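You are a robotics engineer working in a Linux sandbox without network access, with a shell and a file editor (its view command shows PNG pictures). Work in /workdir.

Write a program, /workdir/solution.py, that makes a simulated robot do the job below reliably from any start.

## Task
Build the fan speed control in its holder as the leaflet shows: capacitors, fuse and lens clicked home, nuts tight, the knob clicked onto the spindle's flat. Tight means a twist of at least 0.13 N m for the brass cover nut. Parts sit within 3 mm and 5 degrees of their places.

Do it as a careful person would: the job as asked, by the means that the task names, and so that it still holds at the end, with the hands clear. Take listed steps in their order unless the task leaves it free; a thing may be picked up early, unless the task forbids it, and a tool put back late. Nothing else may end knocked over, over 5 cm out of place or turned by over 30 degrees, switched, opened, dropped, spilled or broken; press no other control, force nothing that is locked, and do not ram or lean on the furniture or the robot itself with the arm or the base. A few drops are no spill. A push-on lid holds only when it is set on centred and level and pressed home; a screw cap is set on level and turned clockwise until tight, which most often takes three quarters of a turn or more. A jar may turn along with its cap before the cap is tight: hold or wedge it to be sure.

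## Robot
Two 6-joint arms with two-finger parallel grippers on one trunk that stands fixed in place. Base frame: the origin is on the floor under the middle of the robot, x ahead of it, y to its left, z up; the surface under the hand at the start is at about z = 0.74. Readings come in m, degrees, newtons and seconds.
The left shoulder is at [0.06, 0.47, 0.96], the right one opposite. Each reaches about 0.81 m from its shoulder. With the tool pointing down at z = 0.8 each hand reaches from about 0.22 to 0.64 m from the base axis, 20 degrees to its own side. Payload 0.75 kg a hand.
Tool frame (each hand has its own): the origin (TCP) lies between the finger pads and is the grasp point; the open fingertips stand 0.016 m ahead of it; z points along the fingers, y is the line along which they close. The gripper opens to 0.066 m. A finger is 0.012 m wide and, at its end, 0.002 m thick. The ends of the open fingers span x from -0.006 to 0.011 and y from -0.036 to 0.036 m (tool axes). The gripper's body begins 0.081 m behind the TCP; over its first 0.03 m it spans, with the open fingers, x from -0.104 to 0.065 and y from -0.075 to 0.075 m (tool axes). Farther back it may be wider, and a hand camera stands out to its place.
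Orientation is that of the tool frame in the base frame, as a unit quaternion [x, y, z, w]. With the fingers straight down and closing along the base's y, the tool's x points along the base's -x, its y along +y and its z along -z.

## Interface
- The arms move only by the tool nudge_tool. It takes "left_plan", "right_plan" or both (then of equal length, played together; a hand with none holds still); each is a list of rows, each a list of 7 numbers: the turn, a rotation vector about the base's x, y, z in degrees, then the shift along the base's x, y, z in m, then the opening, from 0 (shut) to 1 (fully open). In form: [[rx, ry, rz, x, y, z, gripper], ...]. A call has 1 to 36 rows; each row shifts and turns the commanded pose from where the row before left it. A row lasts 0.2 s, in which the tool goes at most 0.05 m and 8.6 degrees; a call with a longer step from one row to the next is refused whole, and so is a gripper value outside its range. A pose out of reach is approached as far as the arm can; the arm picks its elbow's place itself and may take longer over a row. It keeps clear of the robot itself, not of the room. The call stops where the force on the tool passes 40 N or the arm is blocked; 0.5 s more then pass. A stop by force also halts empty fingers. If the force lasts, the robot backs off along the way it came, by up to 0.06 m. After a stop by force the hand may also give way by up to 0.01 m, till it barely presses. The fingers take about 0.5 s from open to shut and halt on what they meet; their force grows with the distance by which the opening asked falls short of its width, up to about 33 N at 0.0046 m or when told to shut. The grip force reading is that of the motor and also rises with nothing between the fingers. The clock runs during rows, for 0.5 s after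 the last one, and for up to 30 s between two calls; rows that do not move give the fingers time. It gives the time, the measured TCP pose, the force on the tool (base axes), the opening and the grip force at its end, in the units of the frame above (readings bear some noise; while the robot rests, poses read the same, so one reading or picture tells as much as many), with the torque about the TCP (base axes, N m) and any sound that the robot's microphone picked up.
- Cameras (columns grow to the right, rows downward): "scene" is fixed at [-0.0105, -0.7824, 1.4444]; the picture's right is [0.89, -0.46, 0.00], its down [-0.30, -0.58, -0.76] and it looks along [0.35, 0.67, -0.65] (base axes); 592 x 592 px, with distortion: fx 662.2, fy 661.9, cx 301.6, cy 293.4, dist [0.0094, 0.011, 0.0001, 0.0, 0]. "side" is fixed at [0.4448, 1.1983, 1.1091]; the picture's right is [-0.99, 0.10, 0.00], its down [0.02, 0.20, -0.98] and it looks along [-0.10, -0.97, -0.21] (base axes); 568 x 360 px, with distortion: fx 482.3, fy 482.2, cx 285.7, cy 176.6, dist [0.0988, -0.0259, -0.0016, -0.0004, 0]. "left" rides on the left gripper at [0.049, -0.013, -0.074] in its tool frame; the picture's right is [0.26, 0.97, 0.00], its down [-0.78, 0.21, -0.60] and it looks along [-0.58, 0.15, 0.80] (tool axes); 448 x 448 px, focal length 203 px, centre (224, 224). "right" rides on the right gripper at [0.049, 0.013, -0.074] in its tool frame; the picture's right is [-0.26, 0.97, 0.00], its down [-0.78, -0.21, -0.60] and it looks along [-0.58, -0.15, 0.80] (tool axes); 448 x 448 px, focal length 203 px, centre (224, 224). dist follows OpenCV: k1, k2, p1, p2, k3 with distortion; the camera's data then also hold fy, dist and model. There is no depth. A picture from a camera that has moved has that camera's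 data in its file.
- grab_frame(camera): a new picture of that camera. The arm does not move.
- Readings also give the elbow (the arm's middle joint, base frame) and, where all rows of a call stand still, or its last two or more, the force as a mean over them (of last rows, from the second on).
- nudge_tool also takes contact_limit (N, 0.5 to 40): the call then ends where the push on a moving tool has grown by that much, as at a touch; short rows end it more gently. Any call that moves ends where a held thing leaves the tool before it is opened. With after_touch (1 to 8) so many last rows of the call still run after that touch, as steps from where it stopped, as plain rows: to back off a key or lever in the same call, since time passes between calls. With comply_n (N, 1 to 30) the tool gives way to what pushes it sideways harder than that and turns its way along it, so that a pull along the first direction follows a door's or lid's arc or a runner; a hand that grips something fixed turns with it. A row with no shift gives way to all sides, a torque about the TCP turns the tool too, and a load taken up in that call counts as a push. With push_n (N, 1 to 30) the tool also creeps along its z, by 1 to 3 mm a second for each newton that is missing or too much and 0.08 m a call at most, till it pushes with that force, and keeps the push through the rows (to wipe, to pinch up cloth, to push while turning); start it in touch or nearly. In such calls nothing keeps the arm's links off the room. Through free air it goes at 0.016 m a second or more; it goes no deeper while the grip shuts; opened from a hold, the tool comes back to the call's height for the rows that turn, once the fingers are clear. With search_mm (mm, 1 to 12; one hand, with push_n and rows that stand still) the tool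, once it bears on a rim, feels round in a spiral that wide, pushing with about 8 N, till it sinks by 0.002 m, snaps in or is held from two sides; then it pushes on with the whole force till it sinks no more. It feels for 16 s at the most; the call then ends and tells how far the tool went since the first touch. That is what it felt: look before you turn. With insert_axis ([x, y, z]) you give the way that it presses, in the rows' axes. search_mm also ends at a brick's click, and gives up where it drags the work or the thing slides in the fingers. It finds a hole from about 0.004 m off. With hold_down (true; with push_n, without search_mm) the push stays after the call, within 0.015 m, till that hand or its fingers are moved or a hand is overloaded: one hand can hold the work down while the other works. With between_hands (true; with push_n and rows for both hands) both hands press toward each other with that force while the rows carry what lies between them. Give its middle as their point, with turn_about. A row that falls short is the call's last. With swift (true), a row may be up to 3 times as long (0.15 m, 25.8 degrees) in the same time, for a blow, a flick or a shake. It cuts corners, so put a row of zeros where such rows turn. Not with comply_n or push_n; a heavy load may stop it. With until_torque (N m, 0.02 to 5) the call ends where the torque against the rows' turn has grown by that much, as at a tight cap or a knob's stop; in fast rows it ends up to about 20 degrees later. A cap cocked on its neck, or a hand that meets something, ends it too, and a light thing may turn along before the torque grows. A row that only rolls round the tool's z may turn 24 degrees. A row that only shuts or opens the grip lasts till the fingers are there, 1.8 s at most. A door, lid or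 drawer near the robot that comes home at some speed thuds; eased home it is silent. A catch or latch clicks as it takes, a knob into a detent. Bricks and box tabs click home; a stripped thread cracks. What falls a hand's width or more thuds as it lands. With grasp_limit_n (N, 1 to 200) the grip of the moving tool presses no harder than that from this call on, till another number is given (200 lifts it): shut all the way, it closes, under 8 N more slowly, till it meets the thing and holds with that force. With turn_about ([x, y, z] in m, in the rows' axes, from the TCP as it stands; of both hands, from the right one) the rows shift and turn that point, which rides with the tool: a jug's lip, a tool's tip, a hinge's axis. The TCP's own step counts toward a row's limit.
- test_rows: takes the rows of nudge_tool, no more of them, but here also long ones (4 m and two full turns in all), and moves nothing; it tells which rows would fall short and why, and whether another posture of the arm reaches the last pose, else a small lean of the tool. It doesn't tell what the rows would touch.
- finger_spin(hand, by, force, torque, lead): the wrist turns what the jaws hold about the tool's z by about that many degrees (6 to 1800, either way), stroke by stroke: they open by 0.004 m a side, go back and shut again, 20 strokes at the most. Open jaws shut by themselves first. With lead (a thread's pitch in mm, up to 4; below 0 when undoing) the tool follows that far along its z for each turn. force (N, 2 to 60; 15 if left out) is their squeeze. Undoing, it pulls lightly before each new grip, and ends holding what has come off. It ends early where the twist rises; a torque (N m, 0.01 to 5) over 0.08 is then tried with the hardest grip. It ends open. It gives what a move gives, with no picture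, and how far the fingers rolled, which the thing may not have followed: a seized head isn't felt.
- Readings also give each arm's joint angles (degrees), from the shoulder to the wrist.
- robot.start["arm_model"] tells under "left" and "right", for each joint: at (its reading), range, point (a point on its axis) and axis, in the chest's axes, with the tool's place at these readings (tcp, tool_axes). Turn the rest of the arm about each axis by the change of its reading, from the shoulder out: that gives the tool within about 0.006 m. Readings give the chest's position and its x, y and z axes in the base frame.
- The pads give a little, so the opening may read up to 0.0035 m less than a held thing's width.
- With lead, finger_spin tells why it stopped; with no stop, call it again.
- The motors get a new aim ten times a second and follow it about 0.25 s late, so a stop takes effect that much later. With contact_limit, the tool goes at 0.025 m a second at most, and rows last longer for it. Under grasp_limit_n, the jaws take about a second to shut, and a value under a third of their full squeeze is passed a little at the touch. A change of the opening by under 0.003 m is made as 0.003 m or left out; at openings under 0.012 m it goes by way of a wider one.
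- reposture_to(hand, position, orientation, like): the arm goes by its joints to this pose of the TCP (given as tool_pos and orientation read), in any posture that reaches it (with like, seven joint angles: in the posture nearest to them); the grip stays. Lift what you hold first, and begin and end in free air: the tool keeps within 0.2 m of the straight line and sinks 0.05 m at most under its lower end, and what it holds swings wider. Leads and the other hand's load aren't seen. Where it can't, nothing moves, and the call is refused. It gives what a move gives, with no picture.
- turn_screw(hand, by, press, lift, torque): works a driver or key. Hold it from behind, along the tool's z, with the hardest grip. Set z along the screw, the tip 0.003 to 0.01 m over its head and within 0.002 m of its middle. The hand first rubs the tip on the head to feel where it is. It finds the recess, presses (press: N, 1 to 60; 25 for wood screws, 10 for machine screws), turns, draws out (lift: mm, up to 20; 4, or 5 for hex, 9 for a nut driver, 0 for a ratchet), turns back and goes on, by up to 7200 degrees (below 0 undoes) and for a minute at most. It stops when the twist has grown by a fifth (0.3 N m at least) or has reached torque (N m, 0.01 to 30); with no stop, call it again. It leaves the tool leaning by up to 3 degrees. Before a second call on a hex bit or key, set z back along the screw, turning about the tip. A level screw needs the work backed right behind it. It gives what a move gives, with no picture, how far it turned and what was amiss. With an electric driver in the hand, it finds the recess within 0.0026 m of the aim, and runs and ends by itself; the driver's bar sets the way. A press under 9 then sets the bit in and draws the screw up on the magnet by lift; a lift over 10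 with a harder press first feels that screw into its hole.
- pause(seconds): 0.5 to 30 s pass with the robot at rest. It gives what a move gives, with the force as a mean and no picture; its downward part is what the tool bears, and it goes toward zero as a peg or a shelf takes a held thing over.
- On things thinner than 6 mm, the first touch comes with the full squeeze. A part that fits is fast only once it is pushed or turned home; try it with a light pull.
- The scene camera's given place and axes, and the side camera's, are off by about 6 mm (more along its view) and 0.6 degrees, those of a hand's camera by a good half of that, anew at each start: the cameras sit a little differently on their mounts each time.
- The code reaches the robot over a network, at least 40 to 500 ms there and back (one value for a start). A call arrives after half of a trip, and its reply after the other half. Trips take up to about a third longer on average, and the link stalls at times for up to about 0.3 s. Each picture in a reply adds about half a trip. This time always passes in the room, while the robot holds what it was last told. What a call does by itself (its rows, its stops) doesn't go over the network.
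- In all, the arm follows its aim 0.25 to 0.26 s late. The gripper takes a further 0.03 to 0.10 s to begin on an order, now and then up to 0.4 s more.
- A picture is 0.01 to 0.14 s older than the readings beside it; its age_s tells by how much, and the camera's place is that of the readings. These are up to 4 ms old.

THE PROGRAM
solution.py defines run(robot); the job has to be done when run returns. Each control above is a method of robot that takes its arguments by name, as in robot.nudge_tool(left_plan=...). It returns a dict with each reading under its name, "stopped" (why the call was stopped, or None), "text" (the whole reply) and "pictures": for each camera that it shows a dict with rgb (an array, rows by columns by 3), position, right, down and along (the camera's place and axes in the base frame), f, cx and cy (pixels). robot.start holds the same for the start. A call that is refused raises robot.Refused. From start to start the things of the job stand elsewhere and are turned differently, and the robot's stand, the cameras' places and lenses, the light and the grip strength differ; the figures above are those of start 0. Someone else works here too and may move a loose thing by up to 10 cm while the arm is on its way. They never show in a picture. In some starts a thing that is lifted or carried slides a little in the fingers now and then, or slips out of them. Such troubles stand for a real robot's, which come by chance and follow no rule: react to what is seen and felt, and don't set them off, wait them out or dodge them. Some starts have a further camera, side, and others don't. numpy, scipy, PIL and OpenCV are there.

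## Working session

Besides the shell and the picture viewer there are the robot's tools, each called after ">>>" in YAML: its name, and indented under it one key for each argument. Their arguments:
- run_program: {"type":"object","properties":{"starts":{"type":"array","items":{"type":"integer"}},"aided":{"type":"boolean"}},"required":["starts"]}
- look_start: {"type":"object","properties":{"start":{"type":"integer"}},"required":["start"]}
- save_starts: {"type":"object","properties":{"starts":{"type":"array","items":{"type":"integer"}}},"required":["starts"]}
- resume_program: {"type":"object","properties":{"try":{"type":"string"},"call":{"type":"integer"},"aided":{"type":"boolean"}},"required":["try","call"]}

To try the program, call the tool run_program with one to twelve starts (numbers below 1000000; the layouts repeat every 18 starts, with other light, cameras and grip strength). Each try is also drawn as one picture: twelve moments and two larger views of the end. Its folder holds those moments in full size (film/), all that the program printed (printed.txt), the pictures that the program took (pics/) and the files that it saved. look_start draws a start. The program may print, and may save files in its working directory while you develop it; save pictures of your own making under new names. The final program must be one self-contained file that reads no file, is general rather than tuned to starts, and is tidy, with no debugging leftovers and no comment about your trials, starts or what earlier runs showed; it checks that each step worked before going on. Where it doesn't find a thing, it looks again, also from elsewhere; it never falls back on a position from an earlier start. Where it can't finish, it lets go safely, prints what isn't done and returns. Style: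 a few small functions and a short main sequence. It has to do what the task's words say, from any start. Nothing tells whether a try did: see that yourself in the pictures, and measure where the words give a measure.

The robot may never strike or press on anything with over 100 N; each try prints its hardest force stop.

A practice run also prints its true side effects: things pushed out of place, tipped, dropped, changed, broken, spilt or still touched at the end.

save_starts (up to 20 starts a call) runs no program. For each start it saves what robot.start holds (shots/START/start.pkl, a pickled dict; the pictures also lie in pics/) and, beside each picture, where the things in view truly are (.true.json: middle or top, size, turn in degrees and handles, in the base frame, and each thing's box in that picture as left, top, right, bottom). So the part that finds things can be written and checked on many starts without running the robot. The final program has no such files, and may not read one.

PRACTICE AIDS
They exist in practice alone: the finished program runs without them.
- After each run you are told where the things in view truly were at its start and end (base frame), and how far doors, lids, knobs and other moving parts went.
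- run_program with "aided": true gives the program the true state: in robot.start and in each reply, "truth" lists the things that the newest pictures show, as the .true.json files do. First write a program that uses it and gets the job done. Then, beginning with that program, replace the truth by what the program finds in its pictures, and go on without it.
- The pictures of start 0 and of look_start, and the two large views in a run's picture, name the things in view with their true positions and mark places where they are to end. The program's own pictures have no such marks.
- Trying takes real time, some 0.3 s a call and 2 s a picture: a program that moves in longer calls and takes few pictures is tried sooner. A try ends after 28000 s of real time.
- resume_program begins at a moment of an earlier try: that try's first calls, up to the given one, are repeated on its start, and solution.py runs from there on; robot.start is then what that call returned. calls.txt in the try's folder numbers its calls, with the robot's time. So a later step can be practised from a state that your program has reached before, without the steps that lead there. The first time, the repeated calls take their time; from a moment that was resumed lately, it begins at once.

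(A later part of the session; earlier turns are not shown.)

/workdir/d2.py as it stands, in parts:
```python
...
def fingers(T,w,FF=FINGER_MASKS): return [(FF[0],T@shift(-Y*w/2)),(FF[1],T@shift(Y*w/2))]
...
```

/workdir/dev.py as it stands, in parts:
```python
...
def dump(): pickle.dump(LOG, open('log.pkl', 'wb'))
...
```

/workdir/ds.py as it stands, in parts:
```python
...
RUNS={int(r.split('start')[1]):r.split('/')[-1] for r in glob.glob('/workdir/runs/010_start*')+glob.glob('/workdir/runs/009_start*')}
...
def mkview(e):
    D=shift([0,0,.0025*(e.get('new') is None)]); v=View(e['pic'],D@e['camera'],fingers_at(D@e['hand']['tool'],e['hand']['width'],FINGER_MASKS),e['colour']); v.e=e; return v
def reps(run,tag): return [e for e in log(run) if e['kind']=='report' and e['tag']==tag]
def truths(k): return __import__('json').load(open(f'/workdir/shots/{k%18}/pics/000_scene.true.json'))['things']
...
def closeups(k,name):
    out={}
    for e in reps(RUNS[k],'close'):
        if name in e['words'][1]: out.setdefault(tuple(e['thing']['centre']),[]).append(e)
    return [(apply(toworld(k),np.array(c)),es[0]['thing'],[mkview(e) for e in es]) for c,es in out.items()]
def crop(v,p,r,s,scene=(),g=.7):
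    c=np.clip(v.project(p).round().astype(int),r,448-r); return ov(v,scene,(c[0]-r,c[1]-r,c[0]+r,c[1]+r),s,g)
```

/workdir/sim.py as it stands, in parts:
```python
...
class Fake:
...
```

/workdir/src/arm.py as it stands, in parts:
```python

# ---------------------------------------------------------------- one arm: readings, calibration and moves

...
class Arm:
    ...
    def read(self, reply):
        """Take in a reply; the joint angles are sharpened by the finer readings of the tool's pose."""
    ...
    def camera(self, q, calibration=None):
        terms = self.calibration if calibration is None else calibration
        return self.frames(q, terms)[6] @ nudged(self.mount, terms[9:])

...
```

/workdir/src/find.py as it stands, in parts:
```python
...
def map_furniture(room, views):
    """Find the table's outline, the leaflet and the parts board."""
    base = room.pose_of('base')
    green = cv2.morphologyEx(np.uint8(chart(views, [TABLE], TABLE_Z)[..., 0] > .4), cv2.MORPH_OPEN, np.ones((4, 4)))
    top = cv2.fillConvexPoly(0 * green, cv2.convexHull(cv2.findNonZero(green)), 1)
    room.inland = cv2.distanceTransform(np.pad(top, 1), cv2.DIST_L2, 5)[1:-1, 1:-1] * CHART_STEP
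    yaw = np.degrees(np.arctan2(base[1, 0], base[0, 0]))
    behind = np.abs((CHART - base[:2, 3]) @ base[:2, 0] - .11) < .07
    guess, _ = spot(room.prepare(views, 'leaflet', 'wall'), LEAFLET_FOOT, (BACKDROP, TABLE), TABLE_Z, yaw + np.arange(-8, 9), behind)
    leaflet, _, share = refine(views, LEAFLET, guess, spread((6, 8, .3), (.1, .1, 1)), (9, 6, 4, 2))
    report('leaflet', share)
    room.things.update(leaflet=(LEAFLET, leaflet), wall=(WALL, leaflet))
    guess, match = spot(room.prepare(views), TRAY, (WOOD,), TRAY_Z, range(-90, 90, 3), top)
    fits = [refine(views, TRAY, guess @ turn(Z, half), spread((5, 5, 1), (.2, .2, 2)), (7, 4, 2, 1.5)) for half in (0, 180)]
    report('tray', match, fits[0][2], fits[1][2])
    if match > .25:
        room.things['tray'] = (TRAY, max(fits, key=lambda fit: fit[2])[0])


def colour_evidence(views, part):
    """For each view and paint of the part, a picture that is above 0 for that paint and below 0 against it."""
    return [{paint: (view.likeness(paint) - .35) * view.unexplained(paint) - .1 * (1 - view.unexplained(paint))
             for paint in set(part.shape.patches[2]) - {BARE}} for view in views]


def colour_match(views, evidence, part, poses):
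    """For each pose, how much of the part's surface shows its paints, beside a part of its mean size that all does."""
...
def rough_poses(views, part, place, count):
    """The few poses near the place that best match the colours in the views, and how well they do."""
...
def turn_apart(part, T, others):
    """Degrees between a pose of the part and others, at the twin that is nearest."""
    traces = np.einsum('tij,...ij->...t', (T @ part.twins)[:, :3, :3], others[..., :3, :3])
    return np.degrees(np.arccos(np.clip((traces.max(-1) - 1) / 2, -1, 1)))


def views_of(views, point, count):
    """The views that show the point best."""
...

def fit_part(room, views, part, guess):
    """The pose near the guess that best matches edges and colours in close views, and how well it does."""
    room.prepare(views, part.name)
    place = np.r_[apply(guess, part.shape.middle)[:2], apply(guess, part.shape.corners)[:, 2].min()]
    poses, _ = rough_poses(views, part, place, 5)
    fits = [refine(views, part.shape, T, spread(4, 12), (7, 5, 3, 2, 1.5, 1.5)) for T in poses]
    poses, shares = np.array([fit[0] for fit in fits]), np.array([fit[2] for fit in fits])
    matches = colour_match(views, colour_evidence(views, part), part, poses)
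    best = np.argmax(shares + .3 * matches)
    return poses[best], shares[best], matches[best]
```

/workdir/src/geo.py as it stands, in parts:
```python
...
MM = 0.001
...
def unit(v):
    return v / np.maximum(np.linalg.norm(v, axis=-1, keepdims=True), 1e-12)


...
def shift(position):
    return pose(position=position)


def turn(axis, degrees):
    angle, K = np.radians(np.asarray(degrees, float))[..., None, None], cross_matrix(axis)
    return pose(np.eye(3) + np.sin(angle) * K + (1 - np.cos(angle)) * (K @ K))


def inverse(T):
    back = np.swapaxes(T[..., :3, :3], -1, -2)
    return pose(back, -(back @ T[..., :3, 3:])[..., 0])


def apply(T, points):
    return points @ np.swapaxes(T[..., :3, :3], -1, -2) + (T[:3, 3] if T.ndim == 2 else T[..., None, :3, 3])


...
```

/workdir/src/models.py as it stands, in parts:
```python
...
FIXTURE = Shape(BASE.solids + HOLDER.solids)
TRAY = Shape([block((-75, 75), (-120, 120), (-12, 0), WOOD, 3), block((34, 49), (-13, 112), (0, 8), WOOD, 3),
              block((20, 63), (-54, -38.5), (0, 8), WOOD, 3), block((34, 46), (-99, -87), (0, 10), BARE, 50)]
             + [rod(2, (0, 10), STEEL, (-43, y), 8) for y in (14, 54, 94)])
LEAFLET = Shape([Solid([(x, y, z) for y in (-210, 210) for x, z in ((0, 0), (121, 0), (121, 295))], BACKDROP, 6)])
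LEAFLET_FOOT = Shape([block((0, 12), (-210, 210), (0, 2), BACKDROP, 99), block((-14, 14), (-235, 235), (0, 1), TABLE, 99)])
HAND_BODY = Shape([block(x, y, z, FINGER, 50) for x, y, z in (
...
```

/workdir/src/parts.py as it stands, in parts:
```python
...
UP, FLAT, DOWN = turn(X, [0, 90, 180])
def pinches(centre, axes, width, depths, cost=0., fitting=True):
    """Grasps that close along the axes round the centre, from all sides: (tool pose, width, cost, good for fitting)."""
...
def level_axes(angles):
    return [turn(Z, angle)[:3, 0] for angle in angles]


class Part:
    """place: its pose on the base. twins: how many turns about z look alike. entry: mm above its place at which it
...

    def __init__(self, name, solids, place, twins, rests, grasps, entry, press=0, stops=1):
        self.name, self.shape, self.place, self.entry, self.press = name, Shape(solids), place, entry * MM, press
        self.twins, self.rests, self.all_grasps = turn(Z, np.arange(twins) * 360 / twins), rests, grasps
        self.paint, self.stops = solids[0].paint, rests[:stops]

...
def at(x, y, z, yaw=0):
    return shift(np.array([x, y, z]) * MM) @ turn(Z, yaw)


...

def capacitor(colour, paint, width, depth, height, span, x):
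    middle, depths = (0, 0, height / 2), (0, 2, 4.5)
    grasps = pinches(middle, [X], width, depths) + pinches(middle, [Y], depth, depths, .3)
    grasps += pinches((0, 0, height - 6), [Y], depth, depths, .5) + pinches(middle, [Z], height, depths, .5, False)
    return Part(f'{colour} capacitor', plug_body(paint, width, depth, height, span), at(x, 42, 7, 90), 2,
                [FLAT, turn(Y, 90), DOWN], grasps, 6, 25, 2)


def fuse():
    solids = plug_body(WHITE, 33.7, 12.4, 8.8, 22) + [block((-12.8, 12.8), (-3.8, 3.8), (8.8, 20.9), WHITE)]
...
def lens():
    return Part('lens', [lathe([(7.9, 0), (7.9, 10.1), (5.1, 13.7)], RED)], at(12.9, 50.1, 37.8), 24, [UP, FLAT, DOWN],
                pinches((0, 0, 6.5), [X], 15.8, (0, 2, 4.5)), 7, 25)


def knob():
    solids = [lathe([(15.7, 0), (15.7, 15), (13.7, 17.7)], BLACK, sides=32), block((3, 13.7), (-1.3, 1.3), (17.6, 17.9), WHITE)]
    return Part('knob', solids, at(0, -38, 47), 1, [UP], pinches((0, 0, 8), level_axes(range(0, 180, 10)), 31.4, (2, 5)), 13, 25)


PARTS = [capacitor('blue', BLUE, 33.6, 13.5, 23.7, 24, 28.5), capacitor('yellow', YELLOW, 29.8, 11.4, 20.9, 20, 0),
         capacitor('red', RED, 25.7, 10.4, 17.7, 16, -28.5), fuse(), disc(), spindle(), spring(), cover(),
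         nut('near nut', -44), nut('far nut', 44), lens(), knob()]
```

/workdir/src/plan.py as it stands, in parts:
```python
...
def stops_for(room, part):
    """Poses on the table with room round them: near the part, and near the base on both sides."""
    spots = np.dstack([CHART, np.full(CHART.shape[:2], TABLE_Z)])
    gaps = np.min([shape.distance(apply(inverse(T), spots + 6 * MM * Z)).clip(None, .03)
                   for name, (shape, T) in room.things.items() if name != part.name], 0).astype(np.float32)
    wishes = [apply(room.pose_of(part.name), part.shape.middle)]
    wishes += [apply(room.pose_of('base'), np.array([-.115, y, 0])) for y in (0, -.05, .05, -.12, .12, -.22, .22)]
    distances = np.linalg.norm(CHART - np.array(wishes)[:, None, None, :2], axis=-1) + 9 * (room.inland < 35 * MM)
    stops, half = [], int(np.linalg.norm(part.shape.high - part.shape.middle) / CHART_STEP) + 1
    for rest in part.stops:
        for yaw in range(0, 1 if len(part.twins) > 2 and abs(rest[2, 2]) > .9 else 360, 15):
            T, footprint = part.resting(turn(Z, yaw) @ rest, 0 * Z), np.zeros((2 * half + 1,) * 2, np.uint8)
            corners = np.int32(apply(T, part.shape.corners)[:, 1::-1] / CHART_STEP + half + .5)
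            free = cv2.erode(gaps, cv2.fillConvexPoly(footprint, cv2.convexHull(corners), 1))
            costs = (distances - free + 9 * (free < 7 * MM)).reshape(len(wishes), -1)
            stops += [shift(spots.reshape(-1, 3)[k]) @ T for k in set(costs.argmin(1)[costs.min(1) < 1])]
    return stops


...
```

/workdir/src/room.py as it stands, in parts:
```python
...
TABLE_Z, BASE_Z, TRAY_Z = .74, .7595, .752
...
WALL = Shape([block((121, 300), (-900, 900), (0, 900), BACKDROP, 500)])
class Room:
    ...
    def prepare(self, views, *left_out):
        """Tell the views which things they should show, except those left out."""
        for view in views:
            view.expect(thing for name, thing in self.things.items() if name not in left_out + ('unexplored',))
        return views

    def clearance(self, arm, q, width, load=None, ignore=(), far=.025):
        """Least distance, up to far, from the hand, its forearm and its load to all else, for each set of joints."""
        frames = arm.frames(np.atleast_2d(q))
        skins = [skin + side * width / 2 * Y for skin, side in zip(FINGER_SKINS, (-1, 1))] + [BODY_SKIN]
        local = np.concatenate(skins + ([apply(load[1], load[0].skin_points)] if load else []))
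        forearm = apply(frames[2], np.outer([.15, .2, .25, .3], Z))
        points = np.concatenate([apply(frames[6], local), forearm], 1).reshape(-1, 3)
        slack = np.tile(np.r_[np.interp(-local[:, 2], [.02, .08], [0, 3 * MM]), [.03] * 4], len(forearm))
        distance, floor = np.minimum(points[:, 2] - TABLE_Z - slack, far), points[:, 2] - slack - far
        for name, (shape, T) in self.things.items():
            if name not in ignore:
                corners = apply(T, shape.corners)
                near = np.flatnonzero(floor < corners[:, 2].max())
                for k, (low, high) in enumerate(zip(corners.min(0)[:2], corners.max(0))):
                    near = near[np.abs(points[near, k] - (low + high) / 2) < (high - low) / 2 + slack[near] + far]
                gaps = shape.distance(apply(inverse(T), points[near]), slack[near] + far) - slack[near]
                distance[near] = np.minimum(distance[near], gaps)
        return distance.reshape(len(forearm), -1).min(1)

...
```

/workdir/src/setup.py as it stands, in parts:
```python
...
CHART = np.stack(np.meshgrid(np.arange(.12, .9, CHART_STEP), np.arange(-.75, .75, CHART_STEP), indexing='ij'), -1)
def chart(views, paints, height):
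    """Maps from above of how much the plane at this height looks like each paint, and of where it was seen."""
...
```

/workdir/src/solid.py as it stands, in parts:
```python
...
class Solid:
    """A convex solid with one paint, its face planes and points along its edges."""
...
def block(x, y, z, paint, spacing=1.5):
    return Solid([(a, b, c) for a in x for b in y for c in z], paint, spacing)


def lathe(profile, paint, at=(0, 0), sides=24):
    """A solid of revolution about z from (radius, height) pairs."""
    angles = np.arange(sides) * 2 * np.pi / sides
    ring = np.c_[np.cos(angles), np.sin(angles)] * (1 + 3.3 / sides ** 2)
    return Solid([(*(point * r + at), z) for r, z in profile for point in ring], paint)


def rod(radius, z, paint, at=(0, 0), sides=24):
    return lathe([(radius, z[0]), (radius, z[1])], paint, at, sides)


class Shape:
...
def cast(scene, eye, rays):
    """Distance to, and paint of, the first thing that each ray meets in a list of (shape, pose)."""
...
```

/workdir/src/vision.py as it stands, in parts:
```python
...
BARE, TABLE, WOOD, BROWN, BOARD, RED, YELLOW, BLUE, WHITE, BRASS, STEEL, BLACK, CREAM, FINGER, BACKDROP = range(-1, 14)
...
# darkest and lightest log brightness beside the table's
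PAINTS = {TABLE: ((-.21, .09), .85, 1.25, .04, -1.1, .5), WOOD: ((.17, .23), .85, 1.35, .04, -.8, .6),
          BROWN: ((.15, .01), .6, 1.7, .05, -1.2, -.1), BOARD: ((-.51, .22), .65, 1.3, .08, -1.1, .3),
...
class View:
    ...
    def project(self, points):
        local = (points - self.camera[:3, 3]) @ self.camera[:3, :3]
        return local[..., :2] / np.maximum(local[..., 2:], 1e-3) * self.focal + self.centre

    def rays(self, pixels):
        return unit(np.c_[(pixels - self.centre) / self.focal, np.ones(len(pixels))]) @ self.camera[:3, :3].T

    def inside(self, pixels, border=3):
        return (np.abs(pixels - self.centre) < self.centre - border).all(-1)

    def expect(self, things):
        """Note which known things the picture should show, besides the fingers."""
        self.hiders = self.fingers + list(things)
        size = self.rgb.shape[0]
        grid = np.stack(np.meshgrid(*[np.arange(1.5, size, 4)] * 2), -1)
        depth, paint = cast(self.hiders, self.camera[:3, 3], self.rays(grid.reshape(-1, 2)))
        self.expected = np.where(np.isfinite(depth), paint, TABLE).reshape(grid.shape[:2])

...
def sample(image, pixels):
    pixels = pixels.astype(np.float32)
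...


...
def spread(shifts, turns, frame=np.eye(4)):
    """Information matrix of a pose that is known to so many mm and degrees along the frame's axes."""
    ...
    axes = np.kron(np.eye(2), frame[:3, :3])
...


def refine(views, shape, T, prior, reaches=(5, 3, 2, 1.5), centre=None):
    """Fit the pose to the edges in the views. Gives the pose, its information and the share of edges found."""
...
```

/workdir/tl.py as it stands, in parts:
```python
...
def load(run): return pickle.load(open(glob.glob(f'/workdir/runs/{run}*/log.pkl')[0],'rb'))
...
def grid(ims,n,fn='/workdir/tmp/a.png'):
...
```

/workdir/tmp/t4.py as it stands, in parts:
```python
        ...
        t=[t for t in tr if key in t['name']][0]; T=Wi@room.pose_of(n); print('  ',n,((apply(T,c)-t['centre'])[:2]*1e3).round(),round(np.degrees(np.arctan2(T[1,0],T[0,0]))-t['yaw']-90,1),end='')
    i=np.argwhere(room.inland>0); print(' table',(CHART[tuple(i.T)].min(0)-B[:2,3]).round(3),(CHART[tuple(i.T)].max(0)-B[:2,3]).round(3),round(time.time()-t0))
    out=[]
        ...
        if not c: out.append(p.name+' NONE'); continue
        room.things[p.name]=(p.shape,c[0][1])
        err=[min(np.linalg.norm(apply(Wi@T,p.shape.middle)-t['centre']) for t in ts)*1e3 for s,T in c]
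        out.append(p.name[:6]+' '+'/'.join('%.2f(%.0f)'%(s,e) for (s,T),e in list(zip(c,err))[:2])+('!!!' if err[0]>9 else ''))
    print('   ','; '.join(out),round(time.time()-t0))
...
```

```bash
cd /workdir && python - <<'E'
s=open('src/vision.py').read()
a=s.index("PAINTS = {"); b=s.index("PAIRS =")
s=s[:a]+'''PAINTS = {TABLE: ((-.21, .09), .85, 1.25, .04, -1.1, .5), WOOD: ((.16, .25), .8, 1.2, .04, -.7, .6),
          BROWN: ((.17, .02), .65, 1.35, .045, -1., -.1), BOARD: ((-.55, .24), .7, 1.15, .07, -.9, .3),
          RED: ((.8, .03), .5, 1.7, .12, -.9, .7), YELLOW: ((.16, .83), .72, 1.5, .09, -.6, .8),
          BLUE: ((-.38, -.47), .45, 1.5, .11, -1., .6), WHITE: ((-.04, -.05), 0, 2.5, .045, -.05, 1.),
          BRASS: ((.2, .58), .82, 1.4, .07, -.9, .7), STEEL: ((.03, .05), -1, 2, .06, -.8, .5),
          BLACK: ((-.04, -.08), 0, 1.5, .06, -3., -.42), CREAM: ((.01, .09), .7, 1.5, .05, -.25, .8),
          FINGER: ((-.03, -.05), 0, 2, .06, -3., -.3), BACKDROP: ((0, -.03), -2, 2.5, .045, -.3, 1.)}
'''+s[b:]
s=s.replace("self.expected = np.where(np.isfinite(depth), paint, TABLE).reshape(grid.shape[:2])","self.expected = np.where(np.isfinite(depth), paint, beyond).reshape(grid.shape[:2])")
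s=s.replace("def expect(self, things):","def expect(self, things, beyond=TABLE):").replace("besides the fingers.\"\"\"","besides the fingers, and what lies beyond them.\"\"\"")
open('src/vision.py','w').write(s)
s=open('src/room.py').read()
s=s.replace("""            view.expect(thing for name, thing in self.things.items() if name not in left_out + ('unexplored',))
""","""            things = [thing for name, thing in self.things.items() if name not in left_out + ('unexplored',)]
            view.expect(things, BACKDROP if 'table' in self.things else TABLE)
""")
s=s.replace("            if name not in ignore:\n","            if name not in ignore and name != 'table':\n")
open('src/room.py','w').write(s)
s=open('src/plan.py').read()
s=s.replace("if name != part.name], 0)","if name not in (part.name, 'table')], 0)")
open('src/plan.py','w').write(s)
s=open('src/find.py').read()
s=s.replace("""    top = cv2.fillConvexPoly(0 * green, cv2.convexHull(cv2.findNonZero(green)), 1)
""","""    outline = cv2.approxPolyDP(cv2.convexHull(cv2.findNonZero(green)), 1, True)[:, 0]
    top = cv2.fillConvexPoly(0 * green, cv2.convexHull(outline), 1)
""")
s=s.replace("""    room.things.update(leaflet=(LEAFLET, leaflet), wall=(WALL, leaflet))
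""","""    table = Shape([Solid([(*CHART[i, j] / MM, z) for j, i in outline for z in (-30, -4)], TABLE, 999)])
    room.things.update(leaflet=(LEAFLET, leaflet), wall=(WALL, leaflet), table=(table, shift(TABLE_Z * Z)))
""")
open('src/find.py','w').write(s)
E
./py tmp/t4.py 0 1 2 3 4 6 > tmp/o1 2>&1 & ./py tmp/t4.py 8 9 11 13 16 > tmp/o2 2>&1; wait; cat tmp/o1 tmp/o2 | sed 's/table \[.*//'
```

```text
== 0 16   leaflet 0.54   tray 0.68 0.5 0.41   leaflet [ 1. -0.] 0.0   tray [-1. -1.] -0.0 
    cover 0.55(7); contac 0.78(2)/-0.03(609); knob 0.52(4); blue c 0.80(2); yellow 0.54(1)/-0.02(348); red ca 0.35(6)/0.19(230); fuse 0.74(4); spindl 0.04(4)/-0.15(214); lens 0.55(1); near n 0.57(2)/0.49(2); far nu 0.49(2); spring 0.38(3)/0.05(485) 24
== 1 16   leaflet 0.65   tray 0.7 0.56 0.43   leaflet [ 2. -1.] -0.2   tray [-1.  0.] -0.5 
    cover 0.76(2); contac 0.69(1)/-0.14(468); knob 0.21(4); blue c 0.57(2); yellow 0.53(1)/0.06(450); red ca 0.76(3)/0.13(241); fuse 0.56(2); spindl -0.05(28)/-0.10(128)!!!; lens 0.41(3); near n 0.42(2)/0.32(2); far nu 0.32(2)/-0.15(106); spring 0.20(2)/0.17(130) 24
== 2 16   leaflet 0.67   tray 0.64 0.59 0.43   leaflet [ 2. -1.] -0.1   tray [1. 0.] 0.1 
    cover 0.19(2); contac 0.65(0)/-0.13(134); knob 0.52(3)/-0.25(298); blue c 0.48(7)/0.10(248); yellow 0.53(6)/0.03(302); red ca 0.29(1)/0.24(389); fuse 0.43(1); spindl 0.19(2)/-0.10(273); lens 0.67(2); near n 0.45(1)/0.15(3); far nu 0.16(3); spring 0.27(321)/0.12(0)!!! 28
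== 3 16   leaflet 0.62   tray 0.69 0.6 0.46   leaflet [1. 1.] 0.2   tray [ 1. -0.] 0.0 
    cover 0.61(5); contac 0.96(3)/0.07(493); knob 0.08(1)/-0.27(181); blue c 0.79(3); yellow 0.90(2)/-0.08(153); red ca 0.74(6)/0.16(268); fuse 0.71(1); spindl 0.19(29)!!!; lens 0.45(3); near n 0.51(2)/0.20(2); far nu 0.20(1); spring 0.26(1)/0.03(150) 27
== 4 16   leaflet 0.56   tray 0.76 0.65 0.48   leaflet [ 1. 38.] -0.0   tray [-0.  1.] -0.3 
    cover 0.63(3); contac 0.90(1)/0.44(418); knob 0.31(3)/-0.21(158); blue c 0.76(1); yellow 0.83(6); red ca 0.94(1)/0.30(257); fuse 0.88(142)/0.82(0)!!!; spindl 0.19(226)/0.11(4)!!!; lens 0.75(2); near n 0.40(2)/0.29(1); far nu 0.30(1); spring 0.79(152)/0.74(139)!!! 26
== 6 16   leaflet 0.74   tray 0.73 0.69 0.52   leaflet [1. 0.] -0.2   tray [ 0. -0.] -0.1 
    cover 0.60(2); contac 0.72(2)/-0.06(372); knob 0.32(1); blue c 1.00(1); yellow 0.78(1)/-0.01(347); red ca 0.99(3)/0.22(143); fuse 0.76(2); spindl 0.32(3); lens 0.54(1); near n 0.56(2)/0.44(1); far nu 0.44(1); spring 0.29(2)/0.00(340) 23
== 8 16   leaflet 0.64   tray 0.67 0.62 0.48   leaflet [1. 0.] 0.1   tray [-1.  1.] -0.8 
    cover 0.56(7); contac 0.70(1)/-0.09(262); knob 0.37(2)/-0.19(249); blue c 0.83(4); yellow 0.80(2)/-0.08(309); red ca 0.83(3)/0.31(315); fuse 0.68(4); spindl 0.39(2)/-0.01(264); lens 0.72(4); near n 0.41(1)/0.35(1); far nu 0.35(1); spring 0.32(2)/0.01(427) 24
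== 9 16   leaflet 0.64   tray 0.72 0.53 0.39   leaflet [1. 0.] -0.0   tray [-1.  0.] -0.4 
    cover 0.59(2); contac 0.90(2)/-0.04(540); knob 0.32(0); blue c 0.76(9)!!!; yellow 0.90(1)/-0.07(273); red ca 0.79(6)/0.29(193); fuse 0.61(3); spindl 0.29(4)/-0.06(205); lens 0.78(2); near n 0.45(2)/0.31(2); far nu 0.32(2); spring 0.49(1)/0.01(267) 22
== 11 16   leaflet 0.66   tray 0.68 0.64 0.47   leaflet [ 2. -2.] 0.3   tray [ 1. -0.] -0.3 
    cover 0.53(6); contac 0.81(2)/-0.10(562); knob 0.55(5); blue c 1.04(2); yellow 0.41(2)/-0.03(169); red ca 0.54(1)/0.23(409); fuse 0.77(4); spindl 0.11(3); lens 0.59(1); near n 0.32(1)/-0.05(2); far nu -0.04(2)/-0.12(33); spring 0.47(3)/0.15(258) 27
== 13 16   leaflet 0.71   tray 0.69 0.62 0.44   leaflet [ 2. -0.] 0.1   tray [-1.  0.] -0.2 
    cover 0.69(6); contac 0.86(2)/0.07(350); knob 0.43(3)/-0.23(84); blue c 0.48(3); yellow 0.42(0)/0.01(354); red ca 0.79(1)/0.12(198); fuse 0.80(3); spindl 0.38(1); lens 0.43(3); near n 0.43(2)/0.35(5); far nu 0.34(5); spring 0.48(1)/0.19(347) 25
== 16 16   leaflet 0.61   tray 0.69 0.51 0.4   leaflet [ 1. -2.] -0.2   tray [-1. -1.] -0.6 
    cover 0.58(3); contac 0.72(2)/-0.11(569); knob 0.57(3); blue c 0.90(6); yellow 0.14(1)/0.02(498); red ca 0.82(3)/0.18(141); fuse 0.72(3); spindl 0.33(14)!!!; lens 0.55(1); near n 0.36(5)/0.36(5); far nu 0.34(4); spring 0.46(3)/0.14(228) 25
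```

```bash
cd /workdir && cat > tmp/t5.py <<'E'
from sim import *
import sys
ims=[]
for k in map(int,sys.argv[1:]):
    room=Room(Fake(k)); B=reps(RUNS[k],'calibration')[-1]['base']; B=shift([0,0,.0025])@B; room.things['base']=(FIXTURE,B)
    views=[mkview(e) for e in reps(RUNS[k],'survey')]; room.prepare(views)
    c=chart(views,(BACKDROP,TABLE),TABLE_Z)
    x0=int((B[0,3]-.12)/.003); sl=lambda a:a[x0:x0+80,130:400][::-1,::-1]
    ims.append(up(sl((c*[255,255,60]).astype(np.uint8)),4)); print([t for t in truths(k) if 'leaf' in t['name']],B[:3,3])
grid(ims,1)
E
./py tmp/t5.py 4 1
```

```text
[{'name': 'speed control leaflet', 'centre': [0.621, 0.03, 0.887], 'size': [0.42, 0.121, 0.295], 'yaw': -90.0, 'tilt': 0, 'foot_top_z': [0.74, 1.035], 'box': [46, 62, 196, 384]}] [0.4688 0.0285 0.7595]
[{'name': 'speed control leaflet', 'centre': [0.721, 0.03, 0.887], 'size': [0.42, 0.121, 0.295], 'yaw': -90.0, 'tilt': 0, 'foot_top_z': [0.74, 1.035], 'box': [437, 129, 605, 454]}] [0.5642 0.0289 0.7595]
```

View /workdir/tmp/a.png

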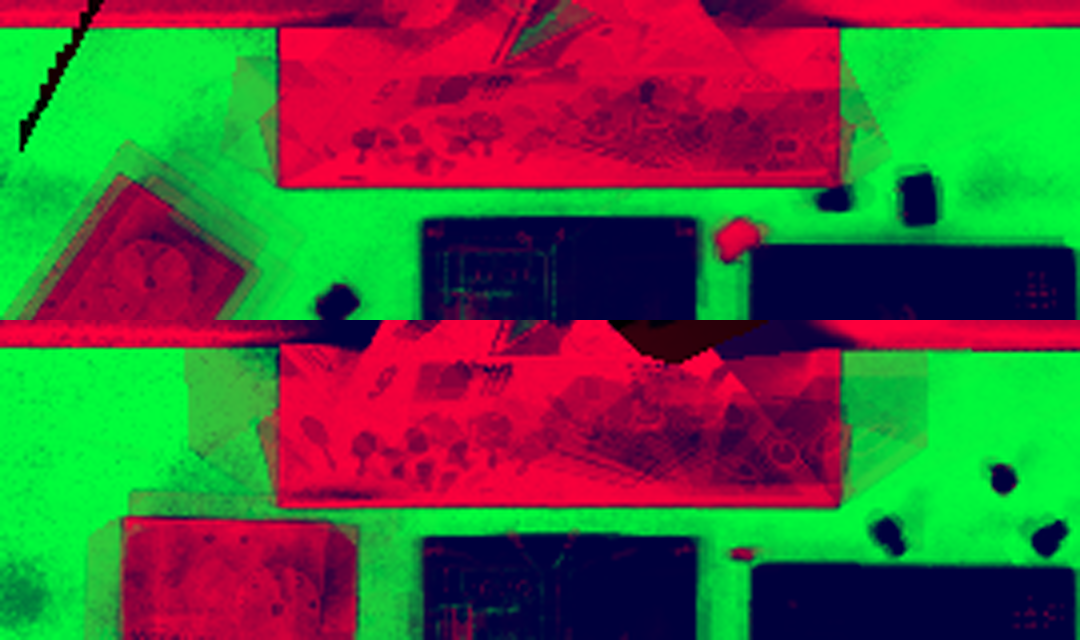

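```bash
cd /workdir && python - <<'E'
s=open('src/models.py').read()
s=s.replace("Shape([block((0, 12), (-210, 210), (0, 2), BACKDROP, 99), block((-14, 14), (-235, 235), (0, 1), TABLE, 99)])","Shape([block((0, 40), (-210, 210), (0, 2), BACKDROP, 99), block((0, 40), (-240, 240), (0, 1), TABLE, 99)])")
open('src/models.py','w').write(s)
s=open('src/vision.py').read()
s=s.replace("YELLOW: ((.16, .83), .72, 1.5, .09, -.6, .8)","YELLOW: ((.16, .83), .62, 1.6, .1, -.6, .8)").replace("BRASS: ((.2, .58), .82, 1.4, .07, -.9, .7)","BRASS: ((.2, .58), .76, 1.7, .08, -.9, .7)")
open('src/vision.py','w').write(s)
s=open('src/find.py').read()
s=s.replace("@ base[:2, 0] - .11) < .07","@ base[:2, 0] - .13) < .09")
open('src/find.py','w').write(s)
s=open('tmp/t4.py').read()
s=s.replace("""        room.things[p.name]=(p.shape,c[0][1])
""","""        c=[(s,*fit_part(room,views_of(views,apply(T,p.shape.middle),4),p,T)) for s,T in c if s>c[0][0]-.25]
        c=sorted(c,key=lambda r:-r[2]-.5*r[3]); room.things[p.name]=(p.shape,c[0][1])
        TT=pickle.load(open(f'tmp/true_{k}.pkl','rb')) if k!=3 else {}
        ang=min([turn_apart(p,c[0][1],T) for n,T in TT.items() if n.rstrip('0123456789') in p.name]+[999])
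""").replace("for s,T in c]\n        out","for s,T,_,_ in c]\n        out").replace("'%.2f(%.0f)'%(s,e) for (s,T),e in","'%.2f,%.2f(%.0f)'%(q,m,e) for (s,T,q,m),e in").replace("+('!!!' if err[0]>9 else ''))","+('!!!' if err[0]>6 else '')+(' A%.0f'%ang if 12<ang<999 else ''))")
s=s.replace("; print(' table',","; 0 and print(' table',")
open('tmp/t4.py','w').write(s)
E
./py tmp/t4.py 0 1 2 3 4 6 > tmp/o1 2>&1 & ./py tmp/t4.py 8 9 11 13 16 > tmp/o2 2>&1; wait; cat tmp/o1 tmp/o2 | sed 's/leaflet 0.*leaflet/lf/; s/   tray \[[^]]*\] *[-0-9.]*//'
```

```text
== 0 16   lf [43.  1.] 2.2    cover 0.56,0.53(4); contac 0.55,0.77(3); knob 0.60,0.49(3) A126; blue c 0.57,0.79(0); yellow 0.59,0.67(2); red ca 0.54,0.31(1)/0.26,0.14(233) A28; fuse 0.72,0.71(3)/0.42,0.68(363); spindl 0.31,0.22(207)/0.30,0.22(207)!!! A92; lens 0.51,0.49(2); near n 0.60,0.65(2)/0.52,0.59(3); far nu 0.53,0.58(3); spring 0.37,0.85(304)/0.30,0.92(579)!!! A93 48
== 1 16   lf [ 2. -1.] -0.2    cover 0.79,0.76(2); contac 0.80,0.69(2); knob 0.74,0.16(1) A17; blue c 0.65,0.55(2); yellow 0.70,0.77(1); red ca 0.54,0.68(1); fuse 0.64,0.52(1); spindl 0.65,-0.10(2)/0.41,-0.14(153); lens 0.49,0.37(4) A94; near n 0.56,0.60(2)/0.60,0.37(4); far nu 0.60,0.37(4); spring 0.56,0.20(2)/0.53,0.05(127) 37
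== 2 16   lf [ 2. -1.] -0.1    cover 0.56,0.16(2); contac 0.76,0.64(0); knob 0.70,0.44(2) A85; blue c 0.70,0.38(1); yellow 0.63,0.64(2); red ca 0.57,0.28(1)/0.31,0.17(389); fuse 0.67,0.35(1); spindl 0.72,0.15(0) A13; lens 0.69,0.63(3) A178; near n 0.47,0.36(1); far nu 0.57,0.23(1); spring 0.60,0.26(1)/0.50,0.12(314) 40
== 3 16   lf [1. 1.] 0.2    cover 0.71,0.59(1); contac 0.71,0.92(2); knob 0.65,0.06(0); blue c 0.59,0.76(0); yellow 0.60,0.94(1); red ca 0.57,1.01(3); fuse 0.73,0.69(1); spindl 0.65,0.14(2); lens 0.44,0.41(2); near n 0.60,0.59(1); far nu 0.60,0.34(1); spring 0.69,0.25(1)/0.43,-0.05(152) 34
== 4 16   lf [86.  0.] -0.1    cover 0.76,0.61(1); contac 0.77,0.90(1)/0.20,0.89(218); knob 0.71,0.28(1); blue c 0.67,0.74(1); yellow 0.59,0.90(1); red ca 0.71,0.93(0); fuse 0.74,0.71(1)/0.24,0.74(354); spindl 0.29,0.36(485)/0.18,0.16(246)!!! A153; lens 0.68,0.74(3) A176; near n 0.58,0.47(1)/0.60,0.38(1); far nu 0.60,0.38(1); spring 0.43,0.90(492)/0.44,0.87(488)!!! A89 46
== 6 16   lf [74. -0.] -0.1    cover 0.77,0.58(1); contac 0.82,0.72(2)/0.21,0.83(303); knob 0.73,0.36(1); blue c 0.74,0.98(0); yellow 0.66,0.91(1); red ca 0.73,0.70(3); fuse 0.38,0.95(282)/0.16,0.89(387)!!! A27; spindl 0.26,0.35(281)/0.20,0.27(269)!!! A96; lens 0.73,0.45(1) A177; near n 0.73,0.65(2)/0.67,0.52(1); far nu 0.67,0.52(1); spring 0.40,0.86(610)/0.32,0.80(453)!!! A146 41
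== 8 16   lf [1. 1.] 0.1    cover 0.76,0.55(2); contac 0.72,0.65(1); knob 0.62,0.32(1); blue c 0.60,0.79(2); yellow 0.64,0.89(0); red ca 0.60,0.82(2); fuse 0.61,0.63(2); spindl 0.64,0.30(1); lens 0.70,0.73(4) A179; near n 0.64,0.60(2)/0.64,0.48(1); far nu 0.64,0.49(1); spring 0.59,0.29(3) A99 37
== 9 16   lf [1. 0.] 0.0    cover 0.71,0.67(2); contac 0.63,0.89(1); knob 0.59,0.30(3); blue c 0.57,0.66(1); yellow 0.70,1.00(1); red ca 0.62,0.71(6) A163; fuse 0.64,0.59(3); spindl 0.46,0.00(10)!!! A93; lens 0.63,0.77(5) A179; near n 0.59,0.55(3)/0.61,0.39(3); far nu 0.63,0.39(3); spring 0.70,0.49(3) 33
== 11 16   lf [90. -1.] -0.3    cover 0.31,0.55(9)!!! A177; contac 0.61,0.81(1)/0.12,0.81(212); knob 0.64,0.53(1) A72; blue c 0.72,1.01(1); yellow 0.49,0.56(4) A31; red ca 0.60,0.51(0); fuse 0.63,0.83(1)/0.40,0.94(267); spindl 0.27,0.44(296)/0.20,0.25(77)!!! A164; lens 0.67,0.57(4) A177; near n 0.62,0.41(2); far nu 0.68,-0.04(1)/0.64,0.01(1); spring 0.44,0.93(127)/0.31,1.02(495)!!! A80 49
== 13 16   lf [ 2. -0.] 0.1    cover 0.72,0.66(2); contac 0.76,0.86(2); knob 0.59,0.50(0) A147; blue c 0.54,0.47(1); yellow 0.60,0.54(1); red ca 0.62,0.78(1); fuse 0.56,0.76(1); spindl 0.59,0.42(1); lens 0.62,0.38(4) A178; near n 0.54,0.72(1)/0.58,0.41(2); far nu 0.58,0.41(2); spring 0.59,0.47(2) 35
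== 16 16   lf [ 1. -1.] -0.2    cover 0.70,0.56(2); contac 0.74,0.72(2); knob 0.57,0.56(3) A74; blue c 0.57,0.68(1); yellow 0.59,0.27(0)/0.38,0.10(501); red ca 0.65,0.79(3); fuse 0.56,0.71(4); spindl 0.56,0.22(1) A180; lens 0.55,0.51(2); near n 0.63,0.41(4)/0.58,0.49(2); far nu 0.57,0.48(2); spring 0.60,0.43(3) 34
```

```bash
cd /workdir && python - <<'E'
s=open('src/models.py').read()
s=s.replace("block((0, 40), (-240, 240), (0, 1), TABLE, 99)","block((-14, 40), (-240, 240), (0, 1), TABLE, 99)")
open('src/models.py','w').write(s)
s=open('src/parts.py').read()
s=s.replace("press=0, stops=1):","press=0, stops=1, lines=()):")
s=s.replace("self.paint, self.stops = solids[0].paint, rests[:stops]","self.paint, self.stops, self.lines = solids[0].paint, rests[:stops], np.array(lines) * MM")
s=s.replace("[FLAT, turn(Y, 90), DOWN], grasps, 6, 25, 2)\n\n\ndef fuse","[FLAT, turn(Y, 90), DOWN], grasps, 6, 25, 2, pin_lines(span))\n\n\ndef fuse")
s=s.replace("[FLAT, turn(Y, 90), DOWN], grasps, 6, 25, 2)","[FLAT, turn(Y, 90), DOWN], grasps, 6, 25, 2, pin_lines(22))")
s=s.replace("def capacitor(","""def pin_lines(span):
    return [((x, 0, -1.8), (x, 0, -5.2)) for x in (-span / 2, span / 2)]


def capacitor(""")
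s=s.replace("""    return Part('knob', solids, at(0, -38, 47), 1, [UP], pinches((0, 0, 8), level_axes(range(0, 180, 10)), 31.4, (2, 5)), 13, 25)""","""    grasps = pinches((0, 0, 8), level_axes(range(0, 180, 10)), 31.4, (2, 5))
    return Part('knob', solids, at(0, -38, 47), 1, [UP], grasps, 13, 25, lines=[((4.5, 0, 17.9), (12, 0, 17.9))])""")
s=s.replace("""    return Part('lens', [lathe([(7.9, 0), (7.9, 10.1), (5.1, 13.7)], RED)], at(""","""    solids = [lathe([(7.9, 0), (7.9, 10.1), (5.1, 13.7)], RED), rod(4, (-.03, .1), BARE, sides=12)]
    return Part('lens', solids, at(""")
open('src/parts.py','w').write(s)
s=open('src/find.py').read()
a=s.index("def fit_part")
s=s[:a]+'''def line_evidence(views, part, T):
    """How well the part's thin lines (pins, pointer) stand out where this pose shows them; below 0 if they don't."""
    total = 0.
    for view, (start, end) in product(views, part.lines):
        points, eye = apply(T, np.linspace(start, end, 6)), view.camera[:3, 3]
        pixels, distance = view.project(points), np.linalg.norm(points - eye, axis=1)
        scale = view.focal / distance.mean()
        across = unit(pixels[-1] - pixels[0]) @ [[0, 1], [-1, 0]] * scale * MM
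        seen = view.inside(pixels) & (cast(view.hiders + [(part.shape, T)], eye, view.rays(pixels))[0] > distance - 2.5 * MM)
        profile = np.sqrt(sample(view.rgb, pixels[:, None] + np.arange(-3, 3.1, .5)[:, None] * across))
        if seen.sum() > 2:
            profile = profile[seen].mean(0)
            ridge = np.minimum(*[np.linalg.norm(profile[4:9] - flank, axis=1) for flank in (profile[:5], profile[8:])]).max()
            total += (min(ridge, 3) - .8) * np.linalg.norm(pixels[-1] - pixels[0]) / np.linalg.norm(end - start) / 1500
    return total


def unrest(room, part, T):
    """A penalty for a pose that floats, sinks into something or is an unusual one to rest in."""
    points = apply(T, part.shape.skin_points)
    gap = min([points[:, 2].min() - TABLE_Z] + [shape.distance(apply(inverse(U), points)).min()
                                                for name, (shape, U) in room.things.items() if name != part.name])
    return min(.03 * max(abs(gap) / MM - 1, 0), .2) + .04 * min(abs(T[2, 2] - part.rests[0][2, 2]), 1.5)


def fit_part(room, views, part, guess):
    """The pose near the guess that best matches edges and colours in the views, and how well it does."""
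    evidence = colour_evidence(room.prepare(views, part.name), part)

    def fitted(T, reaches):
        T, _, share = refine(views, part.shape, T, spread(4, 12), reaches)
        match = colour_match(views, evidence, part, T[None])[0]
        return share + .3 * match - unrest(room, part, T) + .03 * line_evidence(views, part, T), T, share, match

    place = np.r_[apply(guess, part.shape.middle)[:2], apply(guess, part.shape.corners)[:, 2].min()]
    best = max([fitted(T, (7, 5, 3, 2, 1.5)) for T in rough_poses(views, part, place, 4)[0]], key=lambda fit: fit[0])
    middle = shift(part.shape.solids[0].middle)
    others = [best[1] @ middle @ turn(axis, 180) @ inverse(middle) for axis in (X, Z)[:1 + (len(part.twins) == 1)]]
    best = max([best] + [fitted(T, (5, 3, 2, 1.5)) for T in others], key=lambda fit: fit[0])
    if len(part.twins) == 1 and len(part.lines):
        best = fitted(max(best[1] @ turn(Z, np.arange(0, 360, 5)), key=lambda T: line_evidence(views, part, T)), (2, 1.5))
    return best[1:]
'''
open('src/find.py','w').write(s)
E
cat > tmp/t8.py <<'E'
from sim import *
import sys,time
idx=dict(blue=0,yellow=1,red=2,fuse=3,disc=4,spindle=5,spring=6,cover=7,nut=8,lens=10,knob=11)
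rng=np.random.default_rng(1)
for k in map(int,sys.argv[1:]):
    t0=time.time(); TT=pickle.load(open(f'tmp/true_{k}.pkl','rb')); room=Room(Fake(k)); del room.things['unexplored']
    sh=lambda n:dict(base=FIXTURE,tray=TRAY,leaflet=LEAFLET).get(n) or PARTS[idx[n.rstrip('0123456789')]].shape
    out=[]
    for n,T0 in TT.items():
        nn=n.rstrip('0123456789')
        if nn not in idx: continue
        p=PARTS[idx[nn]]; room.things={(p.name if m==n else m):(sh(m),U) for m,U in TT.items()}
        c=apply(T0,p.shape.middle); vs=min(closeups(k,dict(red='red film',cover='cream').get(nn,nn)),key=lambda r:np.linalg.norm(r[0][:2]-c[:2]))[2][:2]
        T,q,m=fit_part(room,vs,p,shift(np.r_[rng.normal(size=2)*.003,0])@T0)
        e=np.linalg.norm(apply(T,p.shape.middle)-c)*1e3; a=turn_apart(p,T,T0); mid=shift(p.shape.solids[0].middle)
        out.append('%s %.2f,%.2f'%(nn,q,m)+(' L%.1f/%.1f'%(line_evidence(vs,p,T),line_evidence(vs,p,T@mid@turn(X if nn!='knob' else Z,180)@inverse(mid))) if len(p.lines) else '')+(' E%.0f A%.0f!'%(e,a) if e>1.5 or a>9 else ''))
        pickle.dump(T,open(f'tmp/new_{k}_{n}.pkl','wb'))
    print(k,'; '.join(out),round(time.time()-t0))
E
./py tmp/t8.py 0 1 2 4 6 > tmp/o1 2>&1 & ./py tmp/t8.py 8 9 11 13 16 > tmp/o2 2>&1; wait; cat tmp/o1 tmp/o2
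```

```text
0 blue 0.82,0.87 L7.7/0.8 E3 A1!; yellow 0.76,0.86 L4.1/-2.2; red 0.77,0.81 L7.7/-1.9; fuse 0.78,0.72 L3.5/0.8; disc 0.82,0.94; spindle 0.62,-0.04; spring 0.66,0.23 E4 A6!; cover 0.74,0.83; nut 0.74,0.56; nut 0.68,0.54; lens 0.71,0.60; knob 0.63,0.59 L4.1/-1.3 E1 A120! 7
1 blue 0.72,0.81 L9.3/-1.9; yellow 0.76,0.29 L9.1/-1.4; red 0.78,0.77 L3.3/-2.0; fuse 0.71,0.73 L3.6/2.3; disc 0.86,1.07; spindle 0.65,0.05; cover 0.83,0.79 E8 A180!; nut 0.68,0.68; nut 0.73,0.50; lens 0.81,0.75; knob 0.57,0.40 L4.5/-1.2 E1 A26! 7
2 blue 0.66,0.72 L7.1/-2.6; yellow 0.75,0.37 L9.6/-0.2; red 0.78,0.64 L9.0/-2.4; fuse 0.67,0.48 L4.2/0.7 E2 A1!; disc 0.81,0.53; spindle 0.25,-0.09 E23 A77!; spring 0.65,0.16 E2 A9!; cover 0.71,0.22; nut 0.61,0.48; nut 0.69,0.31; lens 0.80,0.58; knob 0.51,0.38 L4.4/-1.5 E1 A90! 8
4 blue 0.78,0.92 L7.7/-2.1; yellow 0.80,1.01 L9.3/-0.8; red 0.76,0.91 L6.5/-1.9; fuse 0.76,0.92 L7.9/2.7; disc 0.84,0.97; spindle 0.73,0.47; spring 0.65,0.38; cover 0.82,0.70; nut 0.67,0.62; nut 0.66,0.48; lens 0.78,0.65; knob 0.59,0.50 L4.6/-1.5 E1 A11! 8
6 blue 0.76,0.89 L6.7/-0.7; yellow 0.84,0.94 L7.9/-1.1; red 0.80,0.87 L9.1/-2.4; fuse 0.80,0.81 L7.5/1.3; disc 0.87,1.05; spindle 0.77,0.33; spring 0.65,0.40 E2 A22!; cover 0.79,0.73; nut 0.76,0.64; nut 0.76,0.85; lens 0.79,0.71; knob 0.64,0.43 L4.0/-1.3 7
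8 blue 0.77,0.89 L4.2/-0.9; yellow 0.77,0.97 L6.7/-0.5; red 0.62,0.76 L9.9/-1.0; fuse 0.62,0.65 L7.9/2.2; disc 0.78,0.61; spindle 0.71,0.35; spring 0.50,0.31 E4 A99!; cover 0.83,0.64; nut 0.62,0.62; nut 0.62,0.50; lens 0.56,0.63; knob 0.48,0.44 L4.8/-1.4 E1 A14! 9
9 blue 0.78,0.96 L9.5/-0.8; yellow 0.80,0.75 L8.8/-2.6; red 0.69,0.88 L8.3/-1.8; fuse 0.76,0.54 L9.2/0.6; disc 0.84,1.07; spindle 0.22,0.64 E59 A53!; spring 0.65,0.37; cover 0.78,0.78; nut 0.74,0.71; nut 0.71,0.69; lens 0.82,0.76; knob 0.64,0.38 L4.6/-1.4 E2 A12! 7
11 blue 0.76,0.88 L9.2/-1.8; yellow 0.72,0.56 L8.8/-0.2; red 0.61,0.32 L6.3/-2.3; fuse 0.57,0.70 L0.0/0.0 E1 A19!; disc 0.83,0.98; spindle 0.70,0.37; spring 0.63,0.33 E2 A13!; cover 0.71,0.81; nut 0.69,0.63; nut 0.73,0.64; lens 0.77,0.48; knob 0.55,0.64 L4.4/-1.6 E3 A59! 8
13 blue 0.47,0.59 L9.0/-1.9; yellow 0.67,0.84 L7.8/-2.2; red 0.65,0.85 L7.9/-1.4; fuse 0.71,0.66 L4.7/1.6; disc 0.75,0.58; spindle 0.65,0.37; spring 0.55,0.40 E2 A15!; cover 0.75,0.84; nut 0.53,0.18; nut 0.57,0.45; lens 0.35,0.25 E1 A95!; knob 0.46,0.50 L4.1/-1.1 E0 A130! 8
16 blue 0.78,0.79 L4.0/-1.3; yellow 0.75,0.68 L9.1/-0.3; red 0.73,0.94 L8.5/-0.5; fuse 0.67,0.65 L8.7/1.3; disc 0.85,1.02; spindle 0.60,0.42 E8 A180!; spring 0.65,0.30; cover 0.76,0.77; nut 0.70,0.68; nut 0.71,0.52; lens 0.59,0.56; knob 0.54,0.60 L3.6/0.2 E2 A73! 7
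```

```bash
cd /workdir && cat > tmp/t9.py <<'E'
from sim import *
import sys
idx=dict(blue=0,yellow=1,red=2,fuse=3,disc=4,spindle=5,spring=6,cover=7,nut=8,lens=10,knob=11)
ims=[]
for a in sys.argv[1:]:
    k,nn=a.split(':'); k=int(k); TT=pickle.load(open(f'tmp/true_{k}.pkl','rb')); n=[m for m in TT if m.startswith(nn)][0]; p=PARTS[idx[nn]]
    T=pickle.load(open(f'tmp/new_{k}_{n}.pkl','rb')); c=apply(TT[n],p.shape.middle)
    vs=min(closeups(k,dict(red='red film',cover='cream').get(nn,nn)),key=lambda r:np.linalg.norm(r[0][:2]-c[:2]))[2][:2]
    r={'cover':120,'spindle':60}.get(nn,40)
    for v in vs: ims.append(crop(v,c,r,240//(2*r) if 240%(2*r)==0 else 240/(2*r),[(p.shape,T)]))
grid(ims,6)
E
./py tmp/t9.py 2:spindle 9:spindle 16:spindle 1:cover 8:spring 13:lens 11:fuse 0:knob 11:knob
```

```text
(no output)
```

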